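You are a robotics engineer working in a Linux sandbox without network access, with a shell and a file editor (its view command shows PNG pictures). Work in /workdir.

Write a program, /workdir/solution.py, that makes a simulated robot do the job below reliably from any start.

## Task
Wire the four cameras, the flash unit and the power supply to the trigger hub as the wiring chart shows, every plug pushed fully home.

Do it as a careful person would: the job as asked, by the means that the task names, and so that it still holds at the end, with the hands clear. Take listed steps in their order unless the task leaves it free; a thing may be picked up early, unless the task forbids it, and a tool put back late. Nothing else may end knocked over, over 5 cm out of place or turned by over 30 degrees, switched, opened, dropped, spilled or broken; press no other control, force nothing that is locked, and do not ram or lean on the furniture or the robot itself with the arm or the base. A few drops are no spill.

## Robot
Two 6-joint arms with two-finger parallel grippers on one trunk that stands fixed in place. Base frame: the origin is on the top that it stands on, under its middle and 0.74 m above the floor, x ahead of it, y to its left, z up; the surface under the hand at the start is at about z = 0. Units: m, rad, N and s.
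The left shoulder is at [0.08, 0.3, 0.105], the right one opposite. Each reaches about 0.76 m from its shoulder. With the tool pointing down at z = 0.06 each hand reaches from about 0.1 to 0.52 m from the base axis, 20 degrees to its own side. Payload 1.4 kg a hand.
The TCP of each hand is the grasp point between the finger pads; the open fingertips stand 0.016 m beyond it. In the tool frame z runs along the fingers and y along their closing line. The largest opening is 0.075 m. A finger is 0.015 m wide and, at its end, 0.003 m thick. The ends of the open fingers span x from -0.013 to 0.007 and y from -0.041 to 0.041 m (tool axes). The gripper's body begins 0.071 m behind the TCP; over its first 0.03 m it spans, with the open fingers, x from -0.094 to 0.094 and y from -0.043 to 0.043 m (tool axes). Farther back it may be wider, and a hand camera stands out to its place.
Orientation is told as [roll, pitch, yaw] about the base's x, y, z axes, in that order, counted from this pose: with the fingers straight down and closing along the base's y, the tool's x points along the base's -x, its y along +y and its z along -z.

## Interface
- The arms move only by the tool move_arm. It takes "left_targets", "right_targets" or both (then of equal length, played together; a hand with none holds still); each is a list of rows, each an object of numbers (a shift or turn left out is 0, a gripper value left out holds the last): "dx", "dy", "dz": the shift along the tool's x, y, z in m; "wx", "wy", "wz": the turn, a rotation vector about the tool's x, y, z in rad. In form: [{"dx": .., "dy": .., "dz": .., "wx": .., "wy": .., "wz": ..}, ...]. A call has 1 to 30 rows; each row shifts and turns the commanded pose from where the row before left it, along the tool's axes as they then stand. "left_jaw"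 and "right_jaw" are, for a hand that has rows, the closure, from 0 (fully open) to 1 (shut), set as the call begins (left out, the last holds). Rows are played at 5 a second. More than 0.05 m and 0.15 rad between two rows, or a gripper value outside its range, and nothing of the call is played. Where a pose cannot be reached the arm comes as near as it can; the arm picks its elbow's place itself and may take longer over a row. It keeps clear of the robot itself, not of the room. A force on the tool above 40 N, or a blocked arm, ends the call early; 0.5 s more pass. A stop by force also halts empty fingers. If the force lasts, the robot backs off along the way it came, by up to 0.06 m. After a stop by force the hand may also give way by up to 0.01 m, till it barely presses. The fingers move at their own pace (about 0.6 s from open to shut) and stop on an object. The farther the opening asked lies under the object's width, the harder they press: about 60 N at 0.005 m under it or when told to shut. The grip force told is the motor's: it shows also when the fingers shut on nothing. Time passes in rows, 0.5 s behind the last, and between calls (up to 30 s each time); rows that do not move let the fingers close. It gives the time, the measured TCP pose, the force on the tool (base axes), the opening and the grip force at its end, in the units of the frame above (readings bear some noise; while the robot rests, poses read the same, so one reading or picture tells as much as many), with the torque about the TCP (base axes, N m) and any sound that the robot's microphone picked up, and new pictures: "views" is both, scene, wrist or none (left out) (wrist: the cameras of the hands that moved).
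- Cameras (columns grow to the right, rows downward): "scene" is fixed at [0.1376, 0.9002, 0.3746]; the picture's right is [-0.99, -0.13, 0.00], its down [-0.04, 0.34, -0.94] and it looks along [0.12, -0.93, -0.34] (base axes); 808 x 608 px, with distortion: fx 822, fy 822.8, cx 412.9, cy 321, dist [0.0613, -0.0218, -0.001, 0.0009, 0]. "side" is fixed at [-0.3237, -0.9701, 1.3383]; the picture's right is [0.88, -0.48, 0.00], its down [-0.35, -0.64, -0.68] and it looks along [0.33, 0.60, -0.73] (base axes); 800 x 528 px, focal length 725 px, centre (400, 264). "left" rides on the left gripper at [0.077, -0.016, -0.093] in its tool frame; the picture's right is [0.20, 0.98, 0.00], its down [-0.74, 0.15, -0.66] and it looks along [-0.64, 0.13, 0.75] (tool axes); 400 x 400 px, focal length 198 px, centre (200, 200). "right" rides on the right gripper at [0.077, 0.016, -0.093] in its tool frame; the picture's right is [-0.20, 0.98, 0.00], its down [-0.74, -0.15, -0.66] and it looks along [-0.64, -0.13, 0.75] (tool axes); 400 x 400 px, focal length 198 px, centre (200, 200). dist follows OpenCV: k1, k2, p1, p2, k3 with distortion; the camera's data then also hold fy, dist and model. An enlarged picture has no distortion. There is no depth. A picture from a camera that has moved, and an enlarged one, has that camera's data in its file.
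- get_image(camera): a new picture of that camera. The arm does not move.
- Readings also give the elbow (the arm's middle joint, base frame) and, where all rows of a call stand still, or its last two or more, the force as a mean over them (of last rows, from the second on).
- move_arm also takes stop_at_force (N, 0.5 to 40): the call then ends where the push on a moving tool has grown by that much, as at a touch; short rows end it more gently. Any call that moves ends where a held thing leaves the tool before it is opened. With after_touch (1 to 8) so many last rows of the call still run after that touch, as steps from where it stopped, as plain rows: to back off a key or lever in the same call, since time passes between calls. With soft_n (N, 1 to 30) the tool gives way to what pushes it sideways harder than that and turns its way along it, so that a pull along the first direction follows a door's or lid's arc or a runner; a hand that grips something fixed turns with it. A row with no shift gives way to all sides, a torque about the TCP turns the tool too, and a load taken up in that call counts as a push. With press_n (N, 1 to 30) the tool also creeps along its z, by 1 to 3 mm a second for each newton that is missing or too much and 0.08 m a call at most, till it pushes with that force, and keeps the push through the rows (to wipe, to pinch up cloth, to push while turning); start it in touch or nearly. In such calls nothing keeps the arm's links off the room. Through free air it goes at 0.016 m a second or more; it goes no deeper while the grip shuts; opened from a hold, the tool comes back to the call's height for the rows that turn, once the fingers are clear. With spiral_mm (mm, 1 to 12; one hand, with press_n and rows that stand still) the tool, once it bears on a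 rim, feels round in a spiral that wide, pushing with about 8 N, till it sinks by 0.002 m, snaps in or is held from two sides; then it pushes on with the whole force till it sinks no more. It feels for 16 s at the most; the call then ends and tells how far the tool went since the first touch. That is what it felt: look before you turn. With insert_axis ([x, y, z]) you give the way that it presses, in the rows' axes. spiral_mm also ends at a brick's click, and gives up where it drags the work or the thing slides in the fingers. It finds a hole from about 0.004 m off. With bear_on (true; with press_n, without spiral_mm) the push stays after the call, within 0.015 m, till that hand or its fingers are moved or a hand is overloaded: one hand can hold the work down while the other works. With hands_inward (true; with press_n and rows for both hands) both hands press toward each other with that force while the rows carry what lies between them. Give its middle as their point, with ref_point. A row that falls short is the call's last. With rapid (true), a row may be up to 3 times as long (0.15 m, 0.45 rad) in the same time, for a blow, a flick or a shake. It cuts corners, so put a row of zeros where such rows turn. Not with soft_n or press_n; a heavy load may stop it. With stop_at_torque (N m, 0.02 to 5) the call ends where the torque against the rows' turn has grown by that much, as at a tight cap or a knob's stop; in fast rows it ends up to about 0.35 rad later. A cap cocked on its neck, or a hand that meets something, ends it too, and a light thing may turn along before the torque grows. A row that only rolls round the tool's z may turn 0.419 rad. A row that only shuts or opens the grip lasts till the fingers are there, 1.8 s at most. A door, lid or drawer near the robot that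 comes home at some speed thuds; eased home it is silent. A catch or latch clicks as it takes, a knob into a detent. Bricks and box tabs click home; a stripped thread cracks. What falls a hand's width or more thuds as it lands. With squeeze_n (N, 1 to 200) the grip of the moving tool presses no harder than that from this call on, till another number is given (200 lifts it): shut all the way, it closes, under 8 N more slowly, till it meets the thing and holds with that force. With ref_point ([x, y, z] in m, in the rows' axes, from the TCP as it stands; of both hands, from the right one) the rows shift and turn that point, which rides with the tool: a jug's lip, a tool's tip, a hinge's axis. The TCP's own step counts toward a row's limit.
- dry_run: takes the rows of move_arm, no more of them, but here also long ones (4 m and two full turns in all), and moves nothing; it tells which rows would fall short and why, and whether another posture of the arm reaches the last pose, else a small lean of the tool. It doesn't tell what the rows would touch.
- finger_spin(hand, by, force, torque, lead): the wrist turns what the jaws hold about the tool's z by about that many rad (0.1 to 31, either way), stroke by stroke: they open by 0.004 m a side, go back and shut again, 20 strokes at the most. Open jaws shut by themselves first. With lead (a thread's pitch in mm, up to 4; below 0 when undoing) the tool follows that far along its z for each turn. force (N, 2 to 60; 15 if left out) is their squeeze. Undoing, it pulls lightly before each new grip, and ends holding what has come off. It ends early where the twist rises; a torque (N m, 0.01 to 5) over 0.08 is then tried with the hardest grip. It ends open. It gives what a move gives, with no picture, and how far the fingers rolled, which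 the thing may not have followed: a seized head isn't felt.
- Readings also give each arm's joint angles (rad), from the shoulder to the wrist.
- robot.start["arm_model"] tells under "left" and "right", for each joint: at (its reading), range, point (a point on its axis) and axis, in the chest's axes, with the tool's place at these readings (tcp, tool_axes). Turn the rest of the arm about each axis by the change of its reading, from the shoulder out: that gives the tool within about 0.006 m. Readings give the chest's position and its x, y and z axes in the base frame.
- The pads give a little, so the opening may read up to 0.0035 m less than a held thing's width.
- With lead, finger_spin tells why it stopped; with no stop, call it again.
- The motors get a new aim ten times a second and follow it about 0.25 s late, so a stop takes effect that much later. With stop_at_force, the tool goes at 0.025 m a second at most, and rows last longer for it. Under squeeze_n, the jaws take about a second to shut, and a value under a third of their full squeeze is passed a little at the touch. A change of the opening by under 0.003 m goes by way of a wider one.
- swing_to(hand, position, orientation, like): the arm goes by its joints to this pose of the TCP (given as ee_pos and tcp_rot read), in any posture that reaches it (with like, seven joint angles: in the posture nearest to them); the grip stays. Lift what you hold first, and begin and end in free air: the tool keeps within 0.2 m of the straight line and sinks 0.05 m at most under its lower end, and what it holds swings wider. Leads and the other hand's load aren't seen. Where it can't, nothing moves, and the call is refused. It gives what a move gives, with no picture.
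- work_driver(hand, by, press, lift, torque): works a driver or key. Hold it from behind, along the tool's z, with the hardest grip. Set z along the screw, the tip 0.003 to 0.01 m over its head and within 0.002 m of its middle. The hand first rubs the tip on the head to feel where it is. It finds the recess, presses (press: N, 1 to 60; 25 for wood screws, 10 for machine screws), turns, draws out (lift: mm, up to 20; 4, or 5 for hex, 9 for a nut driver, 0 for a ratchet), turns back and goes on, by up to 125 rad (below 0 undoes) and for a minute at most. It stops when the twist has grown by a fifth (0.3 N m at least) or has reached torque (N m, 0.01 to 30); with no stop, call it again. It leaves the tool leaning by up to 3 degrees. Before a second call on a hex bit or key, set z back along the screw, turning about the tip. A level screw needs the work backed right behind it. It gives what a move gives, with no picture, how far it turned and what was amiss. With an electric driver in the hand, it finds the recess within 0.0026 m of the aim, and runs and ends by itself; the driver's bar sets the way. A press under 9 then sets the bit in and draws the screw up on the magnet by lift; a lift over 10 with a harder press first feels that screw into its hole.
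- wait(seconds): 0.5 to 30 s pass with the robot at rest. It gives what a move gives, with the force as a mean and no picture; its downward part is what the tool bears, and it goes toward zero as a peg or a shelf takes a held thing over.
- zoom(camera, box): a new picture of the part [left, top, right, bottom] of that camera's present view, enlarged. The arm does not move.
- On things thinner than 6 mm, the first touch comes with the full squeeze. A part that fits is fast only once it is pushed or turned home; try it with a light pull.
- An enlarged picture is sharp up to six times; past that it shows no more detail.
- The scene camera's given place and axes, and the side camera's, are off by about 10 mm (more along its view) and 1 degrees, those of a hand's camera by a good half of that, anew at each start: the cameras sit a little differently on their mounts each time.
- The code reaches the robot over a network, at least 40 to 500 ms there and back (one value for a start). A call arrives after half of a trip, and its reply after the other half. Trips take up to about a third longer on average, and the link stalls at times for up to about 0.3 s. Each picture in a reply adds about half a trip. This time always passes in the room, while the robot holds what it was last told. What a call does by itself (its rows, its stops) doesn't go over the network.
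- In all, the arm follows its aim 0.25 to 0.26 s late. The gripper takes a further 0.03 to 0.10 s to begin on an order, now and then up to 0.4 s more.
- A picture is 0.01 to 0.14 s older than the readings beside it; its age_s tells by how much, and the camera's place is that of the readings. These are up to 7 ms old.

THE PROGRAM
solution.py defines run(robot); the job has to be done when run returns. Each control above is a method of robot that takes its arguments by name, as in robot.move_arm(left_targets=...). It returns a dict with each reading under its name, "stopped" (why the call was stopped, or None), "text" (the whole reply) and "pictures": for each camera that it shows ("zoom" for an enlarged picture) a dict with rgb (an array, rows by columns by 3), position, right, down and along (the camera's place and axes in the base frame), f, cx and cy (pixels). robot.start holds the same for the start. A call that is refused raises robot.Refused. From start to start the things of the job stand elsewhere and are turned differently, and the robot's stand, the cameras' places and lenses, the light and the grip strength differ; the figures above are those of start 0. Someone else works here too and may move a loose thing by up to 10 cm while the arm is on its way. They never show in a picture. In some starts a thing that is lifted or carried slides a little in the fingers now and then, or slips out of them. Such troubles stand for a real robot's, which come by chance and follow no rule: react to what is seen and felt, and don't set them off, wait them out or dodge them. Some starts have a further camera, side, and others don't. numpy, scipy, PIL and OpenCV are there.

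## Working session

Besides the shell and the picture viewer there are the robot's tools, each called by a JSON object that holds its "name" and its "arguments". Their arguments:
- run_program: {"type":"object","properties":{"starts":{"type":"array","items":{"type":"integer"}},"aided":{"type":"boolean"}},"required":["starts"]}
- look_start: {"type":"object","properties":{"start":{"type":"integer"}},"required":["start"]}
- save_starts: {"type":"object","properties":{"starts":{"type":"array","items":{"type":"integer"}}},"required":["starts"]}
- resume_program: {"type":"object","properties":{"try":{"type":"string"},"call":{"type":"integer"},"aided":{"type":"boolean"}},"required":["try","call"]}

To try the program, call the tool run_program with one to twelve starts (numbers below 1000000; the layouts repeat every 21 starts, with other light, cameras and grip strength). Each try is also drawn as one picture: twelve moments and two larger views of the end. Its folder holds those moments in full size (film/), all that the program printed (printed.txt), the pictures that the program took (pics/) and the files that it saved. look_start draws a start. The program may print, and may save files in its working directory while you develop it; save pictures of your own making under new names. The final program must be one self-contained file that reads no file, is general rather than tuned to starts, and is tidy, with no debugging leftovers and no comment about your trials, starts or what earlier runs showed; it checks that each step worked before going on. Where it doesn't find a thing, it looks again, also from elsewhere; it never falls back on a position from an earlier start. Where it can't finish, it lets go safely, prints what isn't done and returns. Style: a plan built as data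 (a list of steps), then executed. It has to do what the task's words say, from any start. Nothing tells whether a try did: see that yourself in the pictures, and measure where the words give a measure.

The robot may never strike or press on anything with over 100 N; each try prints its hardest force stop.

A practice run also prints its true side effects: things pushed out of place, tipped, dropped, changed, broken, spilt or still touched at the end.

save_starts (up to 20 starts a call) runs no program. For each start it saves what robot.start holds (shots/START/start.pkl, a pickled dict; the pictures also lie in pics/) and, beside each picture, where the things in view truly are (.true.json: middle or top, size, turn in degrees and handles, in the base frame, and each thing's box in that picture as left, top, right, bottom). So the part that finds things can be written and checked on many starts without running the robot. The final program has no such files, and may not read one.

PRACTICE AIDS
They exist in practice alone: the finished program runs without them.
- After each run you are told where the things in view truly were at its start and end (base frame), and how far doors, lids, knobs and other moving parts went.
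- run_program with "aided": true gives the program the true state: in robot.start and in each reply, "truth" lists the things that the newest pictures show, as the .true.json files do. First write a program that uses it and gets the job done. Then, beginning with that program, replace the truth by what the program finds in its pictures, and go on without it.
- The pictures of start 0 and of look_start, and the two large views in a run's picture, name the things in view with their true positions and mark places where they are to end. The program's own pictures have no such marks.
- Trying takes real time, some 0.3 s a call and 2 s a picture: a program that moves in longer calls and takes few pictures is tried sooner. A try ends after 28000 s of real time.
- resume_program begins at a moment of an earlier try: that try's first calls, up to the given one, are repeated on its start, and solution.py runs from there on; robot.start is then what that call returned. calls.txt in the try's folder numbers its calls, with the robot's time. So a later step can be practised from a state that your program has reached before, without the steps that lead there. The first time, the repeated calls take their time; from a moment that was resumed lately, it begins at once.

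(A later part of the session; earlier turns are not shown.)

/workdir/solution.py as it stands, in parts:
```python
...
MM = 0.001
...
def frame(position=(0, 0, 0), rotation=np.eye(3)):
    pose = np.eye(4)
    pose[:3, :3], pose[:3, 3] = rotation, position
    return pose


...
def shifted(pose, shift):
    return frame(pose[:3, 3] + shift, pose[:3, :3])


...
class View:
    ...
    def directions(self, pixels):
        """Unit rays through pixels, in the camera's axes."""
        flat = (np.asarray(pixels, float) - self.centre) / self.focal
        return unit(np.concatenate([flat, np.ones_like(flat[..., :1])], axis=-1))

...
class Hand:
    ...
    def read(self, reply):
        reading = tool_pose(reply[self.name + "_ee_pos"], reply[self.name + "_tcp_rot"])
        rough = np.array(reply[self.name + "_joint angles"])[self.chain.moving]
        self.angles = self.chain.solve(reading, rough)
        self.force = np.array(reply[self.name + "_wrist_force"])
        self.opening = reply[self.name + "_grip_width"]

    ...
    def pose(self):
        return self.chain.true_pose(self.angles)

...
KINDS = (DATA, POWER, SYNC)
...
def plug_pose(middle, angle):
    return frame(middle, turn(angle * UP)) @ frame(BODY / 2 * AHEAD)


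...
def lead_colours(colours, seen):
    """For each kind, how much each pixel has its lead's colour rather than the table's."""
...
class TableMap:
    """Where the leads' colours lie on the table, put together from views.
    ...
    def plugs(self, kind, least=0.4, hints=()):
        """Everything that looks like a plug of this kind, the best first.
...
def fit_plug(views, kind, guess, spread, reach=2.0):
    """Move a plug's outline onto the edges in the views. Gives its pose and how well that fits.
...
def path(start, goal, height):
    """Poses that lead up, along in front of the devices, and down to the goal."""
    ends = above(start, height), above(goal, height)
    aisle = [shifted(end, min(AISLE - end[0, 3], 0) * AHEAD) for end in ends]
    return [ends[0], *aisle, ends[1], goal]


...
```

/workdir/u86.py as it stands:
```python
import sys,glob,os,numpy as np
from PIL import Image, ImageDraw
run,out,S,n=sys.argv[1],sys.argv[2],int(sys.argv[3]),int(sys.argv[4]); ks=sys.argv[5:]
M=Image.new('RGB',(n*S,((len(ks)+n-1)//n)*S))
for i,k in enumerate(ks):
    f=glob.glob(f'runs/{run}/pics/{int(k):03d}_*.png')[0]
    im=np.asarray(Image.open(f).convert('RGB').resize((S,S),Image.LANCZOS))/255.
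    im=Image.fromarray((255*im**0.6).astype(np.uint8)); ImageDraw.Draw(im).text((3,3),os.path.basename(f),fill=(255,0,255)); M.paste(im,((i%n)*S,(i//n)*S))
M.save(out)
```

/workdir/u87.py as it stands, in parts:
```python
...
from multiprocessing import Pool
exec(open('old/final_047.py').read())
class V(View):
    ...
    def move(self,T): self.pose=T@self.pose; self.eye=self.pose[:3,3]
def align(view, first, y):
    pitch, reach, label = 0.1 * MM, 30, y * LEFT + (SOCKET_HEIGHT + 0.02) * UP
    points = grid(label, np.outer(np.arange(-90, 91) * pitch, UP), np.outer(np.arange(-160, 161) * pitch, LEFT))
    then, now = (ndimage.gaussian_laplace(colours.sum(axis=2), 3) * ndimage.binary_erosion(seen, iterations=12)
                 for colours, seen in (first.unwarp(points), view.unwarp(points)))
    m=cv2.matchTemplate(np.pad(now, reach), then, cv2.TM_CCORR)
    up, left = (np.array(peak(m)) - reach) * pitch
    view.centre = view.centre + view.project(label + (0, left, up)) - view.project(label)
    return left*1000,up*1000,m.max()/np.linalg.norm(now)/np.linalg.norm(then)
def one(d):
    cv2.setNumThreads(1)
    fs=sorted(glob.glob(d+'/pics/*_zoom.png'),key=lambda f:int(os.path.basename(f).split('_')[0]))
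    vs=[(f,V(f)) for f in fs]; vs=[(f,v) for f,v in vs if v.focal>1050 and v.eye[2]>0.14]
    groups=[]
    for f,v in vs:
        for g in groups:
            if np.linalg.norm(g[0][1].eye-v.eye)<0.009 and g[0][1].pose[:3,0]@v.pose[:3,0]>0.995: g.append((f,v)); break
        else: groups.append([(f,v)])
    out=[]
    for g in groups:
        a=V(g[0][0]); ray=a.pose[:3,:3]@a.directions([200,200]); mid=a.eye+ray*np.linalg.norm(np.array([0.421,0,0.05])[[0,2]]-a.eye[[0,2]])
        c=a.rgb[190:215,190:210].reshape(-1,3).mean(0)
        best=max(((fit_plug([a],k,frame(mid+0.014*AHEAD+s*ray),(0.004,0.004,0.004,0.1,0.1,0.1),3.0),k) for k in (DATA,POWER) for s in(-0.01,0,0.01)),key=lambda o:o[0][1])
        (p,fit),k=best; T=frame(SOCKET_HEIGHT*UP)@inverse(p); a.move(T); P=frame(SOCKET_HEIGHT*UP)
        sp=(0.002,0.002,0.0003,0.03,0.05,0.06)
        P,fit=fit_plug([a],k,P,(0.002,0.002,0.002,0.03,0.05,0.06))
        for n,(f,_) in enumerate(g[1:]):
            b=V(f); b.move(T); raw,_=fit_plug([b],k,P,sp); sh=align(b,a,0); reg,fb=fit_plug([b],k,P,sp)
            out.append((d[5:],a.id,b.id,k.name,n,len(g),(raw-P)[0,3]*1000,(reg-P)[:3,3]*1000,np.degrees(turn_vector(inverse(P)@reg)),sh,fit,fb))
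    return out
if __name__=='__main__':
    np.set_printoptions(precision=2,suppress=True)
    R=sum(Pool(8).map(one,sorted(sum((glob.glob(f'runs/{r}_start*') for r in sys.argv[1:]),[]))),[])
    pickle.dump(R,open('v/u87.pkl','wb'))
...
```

```bash
cd /workdir && sed -n '1,420p' src/h_job.py | grep -v '#DBG$'
```

```text
# ---------------------------------------------------------------- the job

# Poses of the left hand in the base frame; the right hand's are their mirror images.
ROW_LOOKS = [((0.33, 0.34, 0.13), (0, -0.25, -0.35)), ((0.31, 0.26, 0.09), (0, -0.45, 0.25)),
             ((0.30, 0.20, 0.20), (0, -0.40, -0.45)), ((0.33, 0.14, 0.09), (0.2, -0.45, 0)),
             ((0.30, 0.06, 0.13), (-0.2, -0.3, 0.5)), ((0.32, 0.0, 0.09), (0, -0.45, -0.5))]
TABLE_LOOKS = [((0.28, 0.03, 0.13), (0, 0, -1.4)), ((0.28, 0.15, 0.15), (0, 0, -1.4)),
               ((0.28, 0.28, 0.15), (0, 0, -1.4)), ((0.28, 0.41, 0.15), (0, 0, -1.3))]
PARKED = ((0.30, 0.38, 0.15), (0, 0, -0.3))
OTHER_LOOKS = [(0, 0, 0), (0.04, 0.04, -0.01), (-0.02, -0.04, -0.02), (0.03, 0.09, 0)]  # shifts for looking again
CHART_LOOKS = [tool_pose((-0.11, y, 0.23), (0, -0.7, 0)) for y in (0.14, 0.07)]  # in the row's frame
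FINGER_BOX = (100, 80, 300, 280)
TABLE_AREA = ((-0.34, -0.62), (0.09, 0.62))
DROOP = ((-0.17, -0.145, -0.075, -0.045), (0.003, 0.010, 0.043, SOCKET_HEIGHT))  # x and z along a plugged-in cable


def station(hand, look, shift=0):
    """The true pose of a hand that is sent to a look."""
    position, angles = look
    mirror = np.array([1, hand.side, 1])
    pose = tool_pose((np.array(position) + shift) * mirror, np.array(angles) * mirror * hand.side)
    return hand.chain.true_pose(hand.chain.solve(pose, hand.chain.home))


class Wire:
    """A connection that the chart asks for. Seen from above, its cable will hang as half an ellipse."""

    def __init__(self, name, device, port):
        self.name, self.kind, self.port = name, port.kind, port
        self.sockets = sorted((device, port), key=lambda socket: -socket.y)
        self.middle = np.array([-BODY - RELIEF, (device.y + port.y) / 2])
        half = abs(device.y - port.y) / 2
        self.axes = np.array([np.sqrt(2 * (CABLE_LENGTH / np.pi) ** 2 - half ** 2), half])
        turns = np.linspace(0, np.pi, 70)
        self.loop = self.middle + self.axes * np.c_[-np.sin(turns), np.cos(turns)]

    def course(self, filled):
        """Points along which the lead hangs when these sockets are filled."""
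        ends = [socket.y for socket in self.sockets if socket in filled]
        straight = np.arange(0, BODY + RELIEF if len(ends) == 2 else 0.11, 0.005)
        points = np.array([(-x, y) for y in ends for x in straight]).reshape(-1, 2)
        points = np.r_[points, self.loop] if len(ends) == 2 else points
        return np.c_[points, np.interp(points[:, 0], *DROOP)]

    def blocks(self, plug):
        """Whether this wire's plugs leave the fingers no room to take a loose one."""
        return room_to_take(plug.kind, plug.pose, self.sockets) < min(0.003, room_to_take(plug.kind, plug.pose, ()))

    def strain(self, other):
        """From 0 on, how taut this wire's cable and another's would be if they were hooked together."""
        return max(np.ptp([socket.y for socket in self.sockets + other.sockets]) - 0.3, 0) / 0.025

    def hindrance(self, plug):
        """How much harder this wire makes it to take a loose plug."""
        inside = np.linalg.norm((plug.middle[:2] - self.middle) / self.axes) < 1
        return (3 * self.blocks(plug) + covered(plug.pose, self.course(self.sockets))
                + covered(plug.pose, self.loop[self.loop[:, 0] < -0.12]) + 0.15 * inside)


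def covered(pose, cables):
    """From 1 for a plug right under cables to 0 for one well away from them."""
    return np.exp(-(gap(apply(pose, np.outer(np.linspace(-0.045, 0.005, 8), AHEAD)), cables) / 0.022) ** 2)


def buried(pose, cables):
    """Whether cables come down on a plug, so that the fingers cannot get under them."""
    return gap(apply(pose, np.outer(np.linspace(-BODY, 0, 8), AHEAD)), cables[cables[:, 2] < 0.03]) < 0.01


def pairings(items):
    """Every way to split an even number of items into pairs."""
    if not items:
        yield []
    for k in range(1, len(items)):
        for rest in pairings(items[1:k] + items[k + 1:]):
            yield [(items[0], items[k]), *rest]


@dataclass
class Lead:
    """A lead as it was first found on the table."""
    plugs: list  # from left to right
    trail: np.ndarray

    def overlaps(self, other):
        """Whether this lead's cable runs into the other's loop, so that the two may be hooked together."""
        loop = other.trail.astype(np.float32)
        return max(cv2.pointPolygonTest(loop, point.tolist(), True) for point in self.trail) > 0.004


def pair_up(table, plugs):
    """Sort plugs of one kind into leads, by their cables and by how they lie."""
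    plugs = sorted(plugs, key=lambda plug: -plug.middle[1])
    arrivals = [table.follow(plug, plugs) for plug in plugs]
    costs, trails = {}, {}
    for i, j in itertools.combinations(range(len(plugs)), 2):
        (forth, trail), (back, other_trail) = arrivals[i][j], arrivals[j][i]
        beside = inverse(plugs[i].pose) @ plugs[j].pose
        unusual = np.hypot(beside[0, 3], abs(beside[1, 3]) - 0.068)
        costs[i, j] = min((forth + back) / 2, 25) + min(unusual / 0.004, 8)
        trails[i, j] = trail if forth < back else other_trail
    best = min(pairings(list(range(len(plugs)))), key=lambda pairs: sum(costs[pair] for pair in pairs))
    return [Lead([plugs[i], plugs[j]], trails[i, j]) for i, j in best]


def find_leads(table):
    """All the leads on the table."""
    leads = []
    for kind in KINDS:
        count = sum(socket.kind is kind for socket in SOCKETS)
        plugs = table.plugs(kind)[:count]
        if len(plugs) < count:
            raise Trouble(f"a {kind.name} plug is not to be seen")
        leads += pair_up(table, plugs)
    return leads


def best_order(wires, leads):
    """The wires with a lead for each, so that few loose plugs get covered by cables and no cable is drawn taut."""
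    covers = np.array([[sum(map(wire.hindrance, lead.plugs)) for lead in leads] for wire in wires])
    drag = np.array([[((wire.middle[1] - np.mean([plug.middle[1] for plug in lead.plugs])) / 0.1) ** 2
                      if lead.plugs[0].kind is wire.kind else np.inf for lead in leads] for wire in wires])
    numbers = np.arange(len(wires))
    orders = np.array(list(itertools.permutations(numbers)))
    earlier, later = np.triu_indices(len(wires), 1)
    options = []
    for choice in orders[np.isfinite(drag[numbers, orders].sum(axis=1))]:
        costs = covers[orders[:, earlier], choice[orders[:, later]]].sum(axis=1)
        strain = sum(wires[i].strain(wires[j]) for i, j in zip(earlier, later)
                     if leads[choice[i]].overlaps(leads[choice[j]]))
        options.append((costs.min() + drag[numbers, choice].sum() + strain, orders[costs.argmin()], choice))
    _, order, choice = min(options, key=lambda option: option[0])
    return {wires[i]: leads[choice[i]] for i in order}


def apart(pose, other):
    """How far a plug's middle moves from one pose to the other, with something added for its turn."""
    middles = apply(pose, -BODY / 2 * AHEAD), apply(other, -BODY / 2 * AHEAD)
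    return np.linalg.norm(middles[0] - middles[1]) + 0.02 * abs(wrap(heading(pose) - heading(other)))


def mismatch(plug, found):
    """How unlikely it is that something found on the table is this plug."""
    moved = apart(plug.pose, found.pose)
    return (min(moved / 0.005, 2.5) + (moved / 0.07) ** 2) * (1 if plug.seen else 0.3) + 20 * max(0.75 - found.score, 0)


class Job:
    """The steps of the job. Each tells whether it is done or has to be run again."""

    def __init__(self, robot):
        self.hands = [Hand(robot, name) for name in ("left", "right")]
        self.workers = [Worker(hand) for hand in self.hands]
        self.gripper = {}  # for each hand, a full view in which its open gripper is marked
        self.wires = []
        self.hooked = set()  # wires whose leads overlap though they go to opposite sides of the hub
        self.loose = {}  # the plug on the table for each socket that is empty
        self.filled = {}  # the seat of the plug in each other socket
        self.table, self.table_changed = None, False
        self.doubted = []  # where a closer look showed no plug

    def cables(self, filled):
        return np.concatenate([wire.course(filled) for wire in self.wires])

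    # ------------------------------------------------------------ looking

    def park(self, hand):
        if hand.route([above(hand.pose, TRAVEL_HEIGHT), station(hand, PARKED)]) is None:
            hand.ramp(hand.last_high)
        hand.move(above(hand.pose, TRAVEL_HEIGHT))
        hand.move(station(hand, PARKED), opening=FULL_OPENING)

    def look_at_chart(self, hand):
        """Views that have the chart's labels between the open fingers."""
        views = []
        for goal in CHART_LOOKS:
            if hand.can_reach([goal]):
                hand.move(goal)
                views.append(mask_gripper(hand.view(), self.gripper[hand]))
        self.park(hand)
        return views

    def survey(self, attempt):
        """Calibrate the hands, find the sockets and read the chart."""
        views, close, tips, table = [], [], {}, []
        for hand in self.hands:
            full, zoomed = [], []
            hand.chain.world = np.eye(4)
            hand.move(station(hand, ((0.33, 0.3, 0.14), (0, 0, 0))), opening=FULL_OPENING)
            for look in ROW_LOOKS + TABLE_LOOKS:
                hand.settle(station(hand, look, OTHER_LOOKS[attempt]))
                full.append(hand.view())
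                zoomed.append(hand.view(FINGER_BOX))
            self.park(hand)
            full[0].free = (~ndimage.binary_dilation(gripper_silhouette(full), iterations=3)).astype(np.float32)
            self.gripper[hand] = full[0]
            tips[hand.chain] = fingertip_rays(zoomed)
            close += zoomed[:len(ROW_LOOKS)]
            table += full[len(ROW_LOOKS):]
            views += [mask_gripper(view, full[0]) for view in full + zoomed[:len(ROW_LOOKS)]]
        find_row(Calibration(views, tips), close)
        for view in self.gripper.values():
            mask_fingers(view, FULL_OPENING)
        sockets = camera_sockets(views)
        views += self.look_at_chart(self.hands[0])
        wires = [Wire("the power supply", SUPPLY, HUB_POWER), Wire("the flash unit", FLASH, HUB_FLASH)]
        wires += [Wire(f"the {colour} camera", sockets[colour], port)
                  for colour, port in zip(chart_order(views), HUB_PORTS)]
        self.table = TableMap(table, *TABLE_AREA)
        leads = best_order(wires, find_leads(self.table))
        self.wires = list(leads)
        self.hooked = {wire for one, other in itertools.combinations(wires, 2) for wire in (one, other)
                       if one.strain(other) > 0 and leads[one].overlaps(leads[other])}
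        self.loose = {socket: plug for wire, lead in leads.items() for socket, plug in zip(wire.sockets, lead.plugs)}
        return True

    def scan(self, attempt):
        """Look the table over again, unless nothing has changed since the last time."""
        if not self.table_changed:
            return
        views = []
        for hand in self.hands:
            for look in reversed(TABLE_LOOKS):
                goal = station(hand, look, OTHER_LOOKS[attempt // 2 % len(OTHER_LOOKS)])
                hand.move(above(hand.pose, TRAVEL_HEIGHT), goal, opening=FULL_OPENING)
                views.append(mask_gripper(hand.view(), self.gripper[hand]))
            self.park(hand)
        self.track(views)

    def track(self, views):
        """Find the loose plugs again, and tell which is which by where each lay before."""
        self.table, self.table_changed = TableMap(views, *TABLE_AREA), False
        for kind in KINDS:
            known = [plug for plug in self.loose.values() if plug.kind is kind]
            hints = [(plug, 1.15) for plug in known] + [(plug, 0.65) for plug in self.doubted if plug.kind is kind]
            found = self.table.plugs(kind, hints=hints)[:len(known) + 3] if known else []
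            costs = [[mismatch(plug, other) for other in found] + [8 if plug.seen else 12] * len(known)
                     for plug in known]
            for i, j in zip(*linear_sum_assignment(np.reshape(costs, (len(known), len(found) + len(known))))):
                if j < len(found):
                    known[i].pose, known[i].score, known[i].seen = found[j].pose, found[j].score, True

    # ------------------------------------------------------------ choosing

    def begins_at_hub(self, wire):
        """Whether a lead's end for the hub goes in first, lest the other end drag it into a hook."""
        return (wire in self.hooked
                and np.sign(wire.port.y) * (wire.port.y - self.loose[wire.port].middle[1]) < 0.045)

    def next_sockets(self, wire):
        """The sockets with which a wire can go on, the better one first.

        A plug that is carried past its partner would turn the lead over.
        """
        empty = [socket for socket in wire.sockets if socket in self.loose]
        if len(empty) == 1:
            return empty
        if self.begins_at_hub(wire):
            return [wire.port]
        outward, cost = {}, {}
        for side, socket, other in zip((1, -1), empty, empty[::-1]):
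            plug, partner = self.loose[socket], self.loose[other]
            awkward = ((room_to_take(plug.kind, plug.pose, self.filled) < 0.002)
                       + 0.5 * (room_to_take(partner.kind, partner.pose, [socket]) < 0.004)
                       + 0.6 * covered(partner.pose, wire.course([socket])))
            outward[socket] = side * (socket.y - plug.middle[1])
            cost[socket] = abs(outward[socket] - 0.06) + max(-outward[socket], 0) + 0.2 * awkward
        least = min(-0.02, max(outward.values()))
        return [socket for socket in sorted(empty, key=cost.get) if outward[socket] >= least]

    def can_bring(self, worker, grasp, plug, goal, room=0.002):
        """Whether a hand can take a plug in this way and bring it to a goal."""
        start, end = level(plug.pose) @ grasp.tool(plug.kind), goal @ grasp.tool(plug.kind)
        if (room_to_take(plug.kind, level(plug.pose), self.filled, grasp) < room
                or clearance(end, plug.kind.width, ()) < 0.004):
            return False
        to_socket = path(start, end, CARRY_HEIGHT) + [shifted(end, HOVER)]
        onward = to_socket if end[2, 3] > 0.035 else [shifted(end, LIFT), end]
        return worker.hand.can_reach(path(worker.hand.pose, start, TRAVEL_HEIGHT) + onward)

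    def way(self, plug, goal, grasps):
        """The first hand and grasp with which a plug can be brought to a goal, or None.

        Grasps that have failed on this plug come last.
        """
        middle = apply(inverse(self.hands[0].chain.world), (plug.middle + goal[:3, 3]) / 2)
        workers = sorted(self.workers, key=lambda worker: -worker.hand.side * middle[1])
        return next(((worker, grasp) for grasp in sorted(grasps, key=plug.failed.count) for worker in workers
                     if self.can_bring(worker, grasp, plug, goal)), None)

    def rest(self, socket, middle):
        """How far beside its lead's other end a socket's plug lies there, and which way its cable will turn it."""
        plug = self.loose[socket]
        wire = next(wire for wire in self.wires if socket in wire.sockets)
        partner = next(other for other in wire.sockets if other != socket)
        side = np.sign(socket.y - partner.y)
        if partner in self.loose:
            return (side * (middle - self.loose[partner].middle)[1],
                    heading(plug.pose) + 5 * (middle - plug.middle) @ level(plug.pose)[:3, 1])
        beside = side * (middle[1] - partner.y)
        return beside, side * np.clip(4.9 * beside - 9.6 * middle[0] - 0.8, -0.3, 1.6)

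    def better_spots(self, socket, coming):
        """Poses near that of a socket's plug from which it will be easy to take in its turn, the best first.

        coming are further sockets that will be filled before it.
        """
        plug, spots = self.loose[socket], []
        earlier = itertools.takewhile(lambda wire: socket not in wire.sockets, self.wires)
        filled_then = {*self.filled, *coming, *(other for wire in earlier for other in wire.sockets)}
        cables, cables_then = self.cables(self.filled), self.cables(filled_then)
        others = np.reshape([other.middle for other in self.loose.values() if other is not plug], (-1, 3))
        clutter = ndimage.uniform_filter(sum(self.table.lying.values()), 25)
        for x, y in itertools.product(np.arange(-0.22, -0.055, 0.0125), np.arange(-0.1, 0.11, 0.0125)):
            middle = np.array([x, np.clip(plug.middle[1], -0.35, 0.35) + y, plug.kind.height / 2])
            shift = middle - plug.middle
            beside, angle = self.rest(socket, middle)
            pose, sprung = plug_pose(middle, np.clip(angle, -0.8, 0.8)), plug_pose(middle - 0.3 * shift, angle)
            trail = plug.middle + np.outer(np.linspace(0.3, 1, 12), shift)
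            crossing = max(min(gap(plug.middle[None], cables), 0.015) - gap(trail, cables), 0)
            cost = (np.linalg.norm(shift) / 0.05 + 0.5 * abs(angle) + crossing / 0.003 + covered(sprung, cables_then)
                    + max(0.06 - beside, 0, beside - 0.24) / 0.02 + 3 * self.table.at(clutter, middle[None])[0]
                    + 4 * np.exp(-(gap(trail, others) / 0.035) ** 2))
            if np.linalg.norm(shift) > 0.025:
                spots.append((cost, pose, sprung))
        doubtful = []
        for _, pose, sprung in sorted(spots, key=lambda spot: spot[0]):
            if all(room_to_take(plug.kind, end, filled_then) > 0.006 for end in (pose, sprung)):
                if (not any(buried(end, cables_then) for end in (pose, sprung))
                        and self.way(Plug(plug.kind, sprung), frame(socket.place), PLUGGING_GRASPS)):
                    yield pose
                else:
                    doubtful.append(pose)
        yield from doubtful

    # ------------------------------------------------------------ doing

    def side_step(self, hand, grasp, plug, goal, view, attempt):
        """The best side step that a hand can make in taking a plug, or None if it needs none."""
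        tool = level(plug.pose) @ grasp.tool(plug.kind)
        reach = grasp.back + plug.kind.tip if goal[2, 3] > 0.035 else 0.02
        cables = np.concatenate([cable_as_seen(view, plug, wire.kind, wire.course(self.filled)) for wire in self.wires])
        for back, across in side_steps(tool, reach, cables, 0.016 + 0.004 * (attempt % 4), goal):
            start = shifted(tool, back + across)
            if np.allclose(start, tool) or (clearance(start, plug.kind.width, self.filled) > 0
                                            and hand.can_reach([shifted(start, HOVER), start, tool])):
                return back, across
        return None

    def take(self, worker, grasp, plug, goal, attempt):
        """Take a loose plug, if a closer look shows it as it seemed to lie."""
        expected, self.table_changed = plug.pose, True
        pose, view = worker.find(plug, grasp)
        if pose is None or min(self.loose.values(), key=lambda other: apart(other.pose, pose)) is not plug:
            self.doubted = self.doubted[-2:] + [Plug(plug.kind, expected)]
            plug.seen = False
            raise Trouble("the plug is no longer where it was seen")
        plug.pose = pose
        if apart(pose, expected) > 0.02 or not self.can_bring(worker, grasp, plug, goal, room=0.001):
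            self.table_changed = False
            if apart(pose, expected) > 0.003:
                raise Trouble("the plug lies otherwise than it seemed")
            plug.failed += (grasp,)
            raise Trouble("the plug cannot be reached in this way")
        plug.seen, self.doubted = False, []
        side_step = self.side_step(worker.hand, grasp, plug, goal, view, attempt)
        # A cable on which the fingers stand would be carried to the socket with the plug.
        leeway = 2 * MM if side_step and goal[2, 3] > 0.035 and len(plug.failed) < 3 else np.inf
        # A cable that hangs over the plug shows farther ahead than it is.
        beyond = 0.04 if gap(plug.middle[None], self.cables(self.filled)) < 0.05 else 0.003
        try:
            worker.take(pose, grasp, side_step, cable_on_nose(view, plug, beyond), leeway)
        except Trouble:
            plug.failed += (grasp,)
            raise

    def rearrange(self, socket, grasps, coming=()):
        """Move a socket's plug to where it is easier to take."""
        plug = self.loose[socket]
        for goal in itertools.islice(self.better_spots(socket, coming), len(plug.failed) % 4, 24, 4):
            way = self.way(plug, goal, grasps)
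            if way:
                worker, grasp = way
                self.take(worker, grasp, plug, goal, 0)
                worker.lay_down(goal)
                plug.pose, plug.moves = goal, plug.moves + 1
                return
        self.table_changed = True
        raise Trouble("no hand can take the plug as it lies")

    def make_room(self, attempt, wire):
        """Move aside the other leads' plugs that this wire would block or bury."""
        self.scan(attempt)
        others = {socket: plug for socket, plug in self.loose.items() if socket not in wire.sockets}
        blocked = ([socket for socket, plug in others.items() if wire.blocks(plug)]
                   or [socket for socket, plug in others.items()
                       if plug.moves < 2 and buried(plug.pose, wire.course(wire.sockets))])
        if blocked:
            self.rearrange(blocked[attempt % len(blocked)], BODY_GRASPS + CABLE_GRASPS, wire.sockets)
        return not blocked

    def connect(self, attempt, wire, count):
        """Plug in an end of a wire, after which so many of its two are in."""
        if sum(socket in self.filled for socket in wire.sockets) >= count:
            return True
        self.scan(attempt)
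        sockets = self.next_sockets(wire)
        socket = sockets[attempt // 4 % len(sockets)]
        plug, goal = self.loose[socket], frame(socket.place)
        way = self.way(plug, goal, PLUGGING_GRASPS)
```

View /workdir/v/g.png

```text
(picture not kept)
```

```bash
cd /workdir && python u86.py 048_start5004 v/g.png 520 3 138 147 149 176 184 186; python -c "print([(s,s%21) for s in (5004,1014,2001,2002,3007,3009,4003,5011,5002)])"; ls -d runs/04*_start* | while read d; do s=${d##*start}; if [ $((s%21)) = 6 ]; then echo $d; cat $d/printed.txt | cut -c1-200 | head -8; fi; done
```

```text
[(5004, 6), (1014, 6), (2001, 6), (2002, 7), (3007, 4), (3009, 6), (4003, 13), (5011, 13), (5002, 4)]
runs/041_start1014
plug in one end of the lead of the yellow camera: something is in the fingers' way
plug in one end of the lead of the yellow camera: the right arm stopped: stopped in row 1 (right hand): the force on the tool passed its limit at 40 N (the readings are from after the stop); the comma
All six leads are plugged in.
runs/042_start2001
All six leads are plugged in.
runs/048_start5004
plug in one end of the lead of the yellow camera: something is in the fingers' way
plug in one end of the lead of the blue camera: the plug is no longer where it was seen
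plug in one end of the lead of the blue camera: the fingers did not get hold of the plug alone
plug in one end of the lead of the blue camera: the plug lies otherwise than it seemed
plug in one end of the lead of the blue camera: the fingers did not get hold of the plug alone
plug in one end of the lead of the blue camera: the plug lies otherwise than it seemed
plug in one end of the lead of the blue camera: no hand can take the plug as it lies
plug in the other end of the lead of the blue camera: no hand can take the plug as it lies
```

View /workdir/v/g.png

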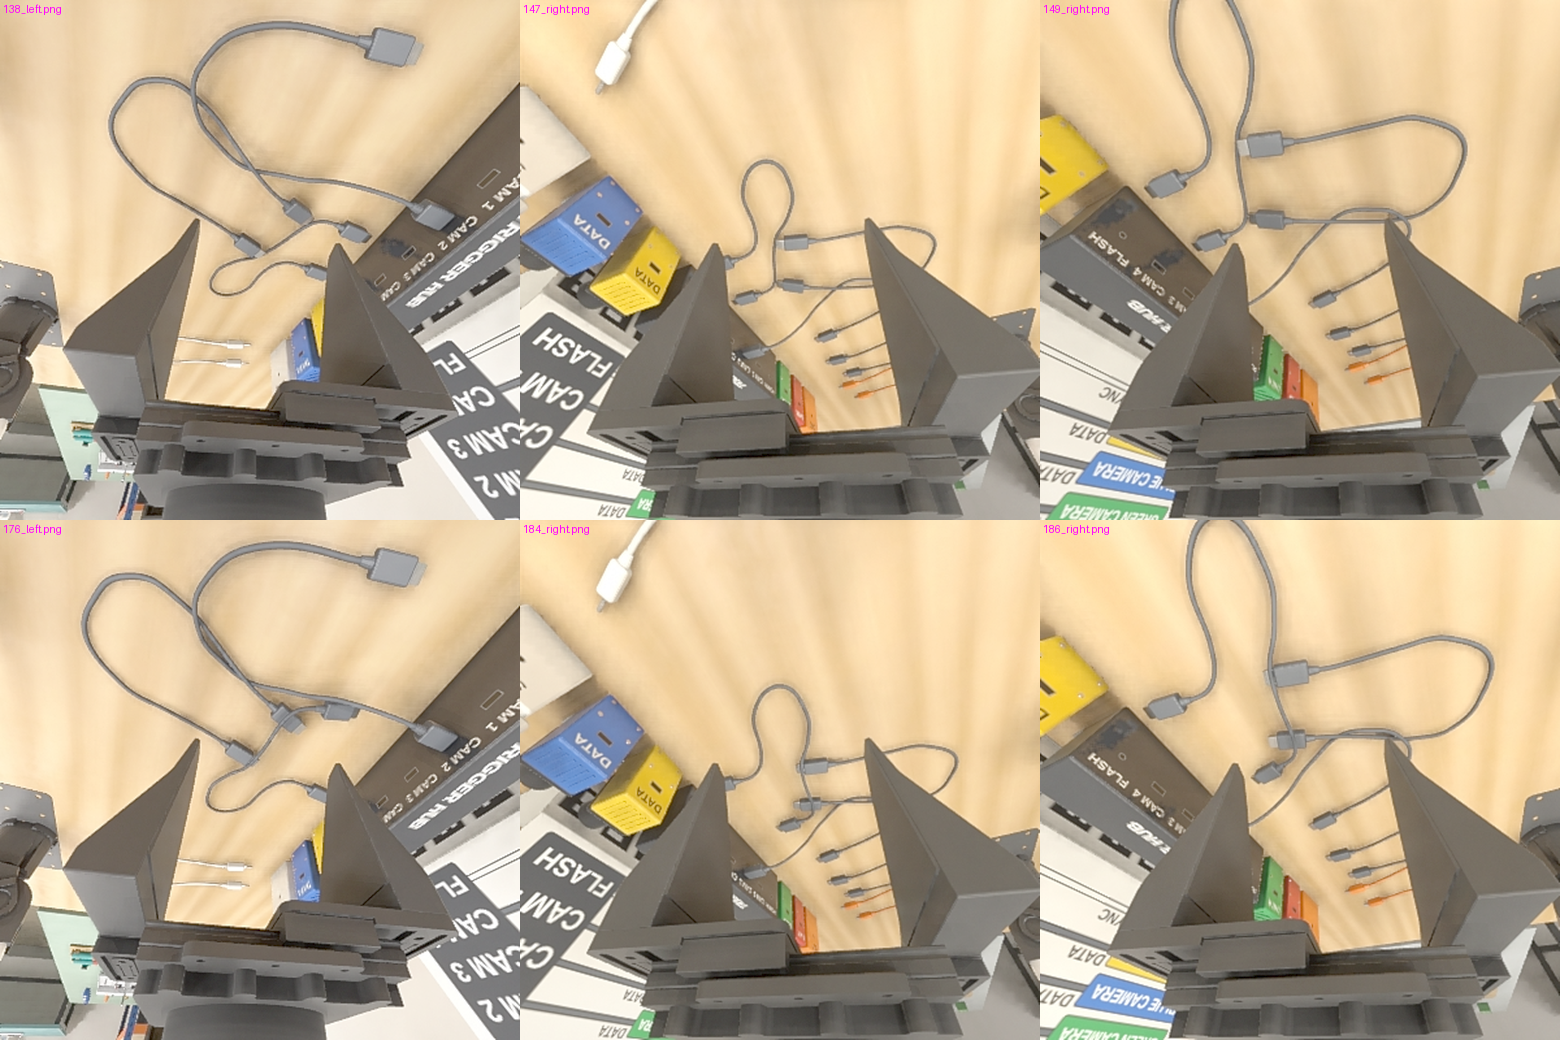

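```bash
cd /workdir && grep -n "^class Plug" -B1 -A26 solution.py; grep -n "^def lead_colours" -A22 solution.py; sed -n '/^def run/,$p' solution.py; sed -n '/^class Step/,/^def run/p' solution.py; ls -d runs/*/pics | wc -l; ls -d runs/*/pics | cut -d_ -f1 | sort | uniq -c
cat > u88.py <<'EOF'
src=open('u87.py').read().replace('old/final_047.py','old/final_048.py'); exec(src[:src.index('def align')])
def one(d):
    cv2.setNumThreads(1)
    fs=sorted(glob.glob(d+'/pics/*_zoom.png'),key=lambda f:int(os.path.basename(f).split('_')[0])); out=[]
    for f in fs:
        v=V(f)
        if abs(v.focal-879.6)>3: continue
        ray=v.pose[:3,:3]@v.directions([200,200]); best=None
        col=lead_colours(v.rgb.astype(np.float32),v.free>0.5); k=max(KINDS,key=lambda k:col[k][170:230,175:225].mean())
        m0=v.eye+ray*(0.006-v.eye[2])/ray[2]; v.move(frame((-0.435,0,0))); m0=m0-(0.435,0,0)
        right=v.pose[:3,0]; found=TableMap([v],m0[:2]-0.05,m0[:2]+0.05,0.8*MM,0.007).plugs(k,0.2)
        gs=[p.pose for p in found if np.linalg.norm(p.middle-m0)<0.025][:2]
        gs+=[plug_pose(m0,np.arctan2(-right[0],right[1])+s) for s in(-0.2,0.2)]
        p,fit=max((fit_plug([v],k,shifted(g,s*ray),(0.004,0.004,0.004,0.15,0.1,0.12),3.0) for g in gs for s in(-0.006,0.006)),key=lambda o:o[1])
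        out.append((f,k.name,p,fit))
    return out
if __name__=='__main__':
    R=sum(Pool(2).map(one,sorted(sum((glob.glob(f'runs/{r}_start*') for r in sys.argv[1:]),[])),1),[])
    pickle.dump(R,open('v/u88.pkl','wb')); print(len(R),np.percentile([r[3] for r in R],[1,5,25,50]))
EOF
time OMP_NUM_THREADS=1 python u88.py 041 044 047 048
```

```text
715-@dataclass(eq=False)
716:class Plug:
717-    """A loose plug. Its frame lies in the middle of its body's front, with x along the tip."""
718-    kind: Kind
719-    pose: np.ndarray
720-    score: float = 0.0
721-    seen: bool = True  # whether pose is where it was last seen, rather than a guess
722-    failed: tuple = ()  # the grasps that did not get hold of it
723-    moves: int = 0  # how often it has been laid elsewhere
724-
725-    @property
726-    def middle(self):
727-        return apply(self.pose, -BODY / 2 * AHEAD)
728-
729-    @property
730-    def tail(self):
731-        return apply(self.pose, -(BODY + RELIEF) * AHEAD)
732-
733-
734-def plug_pose(middle, angle):
735-    return frame(middle, turn(angle * UP)) @ frame(BODY / 2 * AHEAD)
736-
737-
738-def ramp_up(values, low, high):
739-    return np.clip((values - low) / (high - low), 0, 1)
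740-
741-
742-def lead_colours(colours, seen):
742:def lead_colours(colours, seen):
743-    """For each kind, how much each pixel has its lead's colour rather than the table's."""
744-    red, green, blue = np.moveaxis(np.log(colours + 8), -1, 0)
745-    warmth, redness = red - blue, red - green
746-    wood = seen & (warmth > 0.3) & (warmth < 1.4) & (redness > 0.05) & (redness < 0.5)
747-    if wood.sum() < 200:
748-        return {kind: np.zeros_like(red) for kind in KINDS}
749-    orange = 0.6 * redness + 0.4 * warmth
750-    clipped = ramp_up(colours[..., 0], 245, 254)  # there is more red than such a pixel tells
751-    warmth, light = warmth / np.median(warmth[wood]), red - np.median(red[wood])
752-    return {DATA: ramp_up(warmth, 0.88, 0.5) * ramp_up(light, -0.15, -0.35),
753-            SYNC: ramp_up(warmth, 0.65, 0.35) * ramp_up(light, -0.35, -0.2),
754-            POWER: ramp_up(orange - np.median(orange[wood]) + 0.07 * clipped, 0.14, 0.29)}
755-
756-
757-def behind_devices(points, eye):
758-    """Whether the devices hide these points of the table from an eye in front of them."""
759-    part = eye[0] / np.minimum(eye[0] - points[..., 0], -1e-6)
760-    crossing = eye[1] + part * (points[..., 1] - eye[1])
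761-    low, high = np.minimum(crossing, points[..., 1]), np.maximum(crossing, points[..., 1])
762-    return (points[..., 0] > -0.001) & (high > ROW_ENDS[0]) & (low < ROW_ENDS[1])
763-
764-
def run(robot):
    job = Job(robot)
    survey = Step("find the sockets, the chart and the leads, to wire the hub", job.survey, attempts=3)
    if execute(job, [survey]) and execute(job, wiring_plan(job)):
        print("All six leads are plugged in.")
class Step:
    text: str
    action: object
    arguments: tuple = ()
    attempts: int = 16
    needed: bool = True


def attempt_step(job, step):
    """Run a step till it is done. Tells whether it was."""
    for attempt in range(step.attempts):
        try:
            if step.action(attempt, *step.arguments):
                return True
        except Trouble as trouble:
            print(f"{step.text}: {trouble}")
        finally:
            job.clear_hands()
    return False


def execute(job, plan):
    """Do the steps in turn. Tells whether all that are needed have been done."""
    for number, step in enumerate(plan):
        if not attempt_step(job, step) and step.needed:
            print("Not done:", "; ".join(left.text for left in plan[number:] if left.needed))
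            return False
    return True


def wiring_plan(job):
    """The steps for the leads, one after the other; but hooked leads get their first ends plugged in together."""
    plan, together = [], [wire for wire in job.wires if job.begins_at_hub(wire)]
    for wire in job.wires:
        for begun in together[together.index(wire):] if wire in together else [wire]:
            plan += [Step(f"make room for the lead of {begun.name}", job.make_room, (begun,), attempts=7, needed=False),
                     Step(f"plug in one end of the lead of {begun.name}", job.connect, (begun, 1))]
        plan.append(Step(f"plug in the other end of the lead of {wire.name}", job.connect, (wire, 2)))
    return plan + [Step("make sure that every plug is still home", job.inspect)]


def run(robot):
35
     10 runs/044
      1 runs/046
     12 runs/047
     12 runs/048
493 [0.33884195 0.40096378 0.50854385 0.579059  ]
real	1m19.688s
user	2m16.609s
sys	0m3.130s
```

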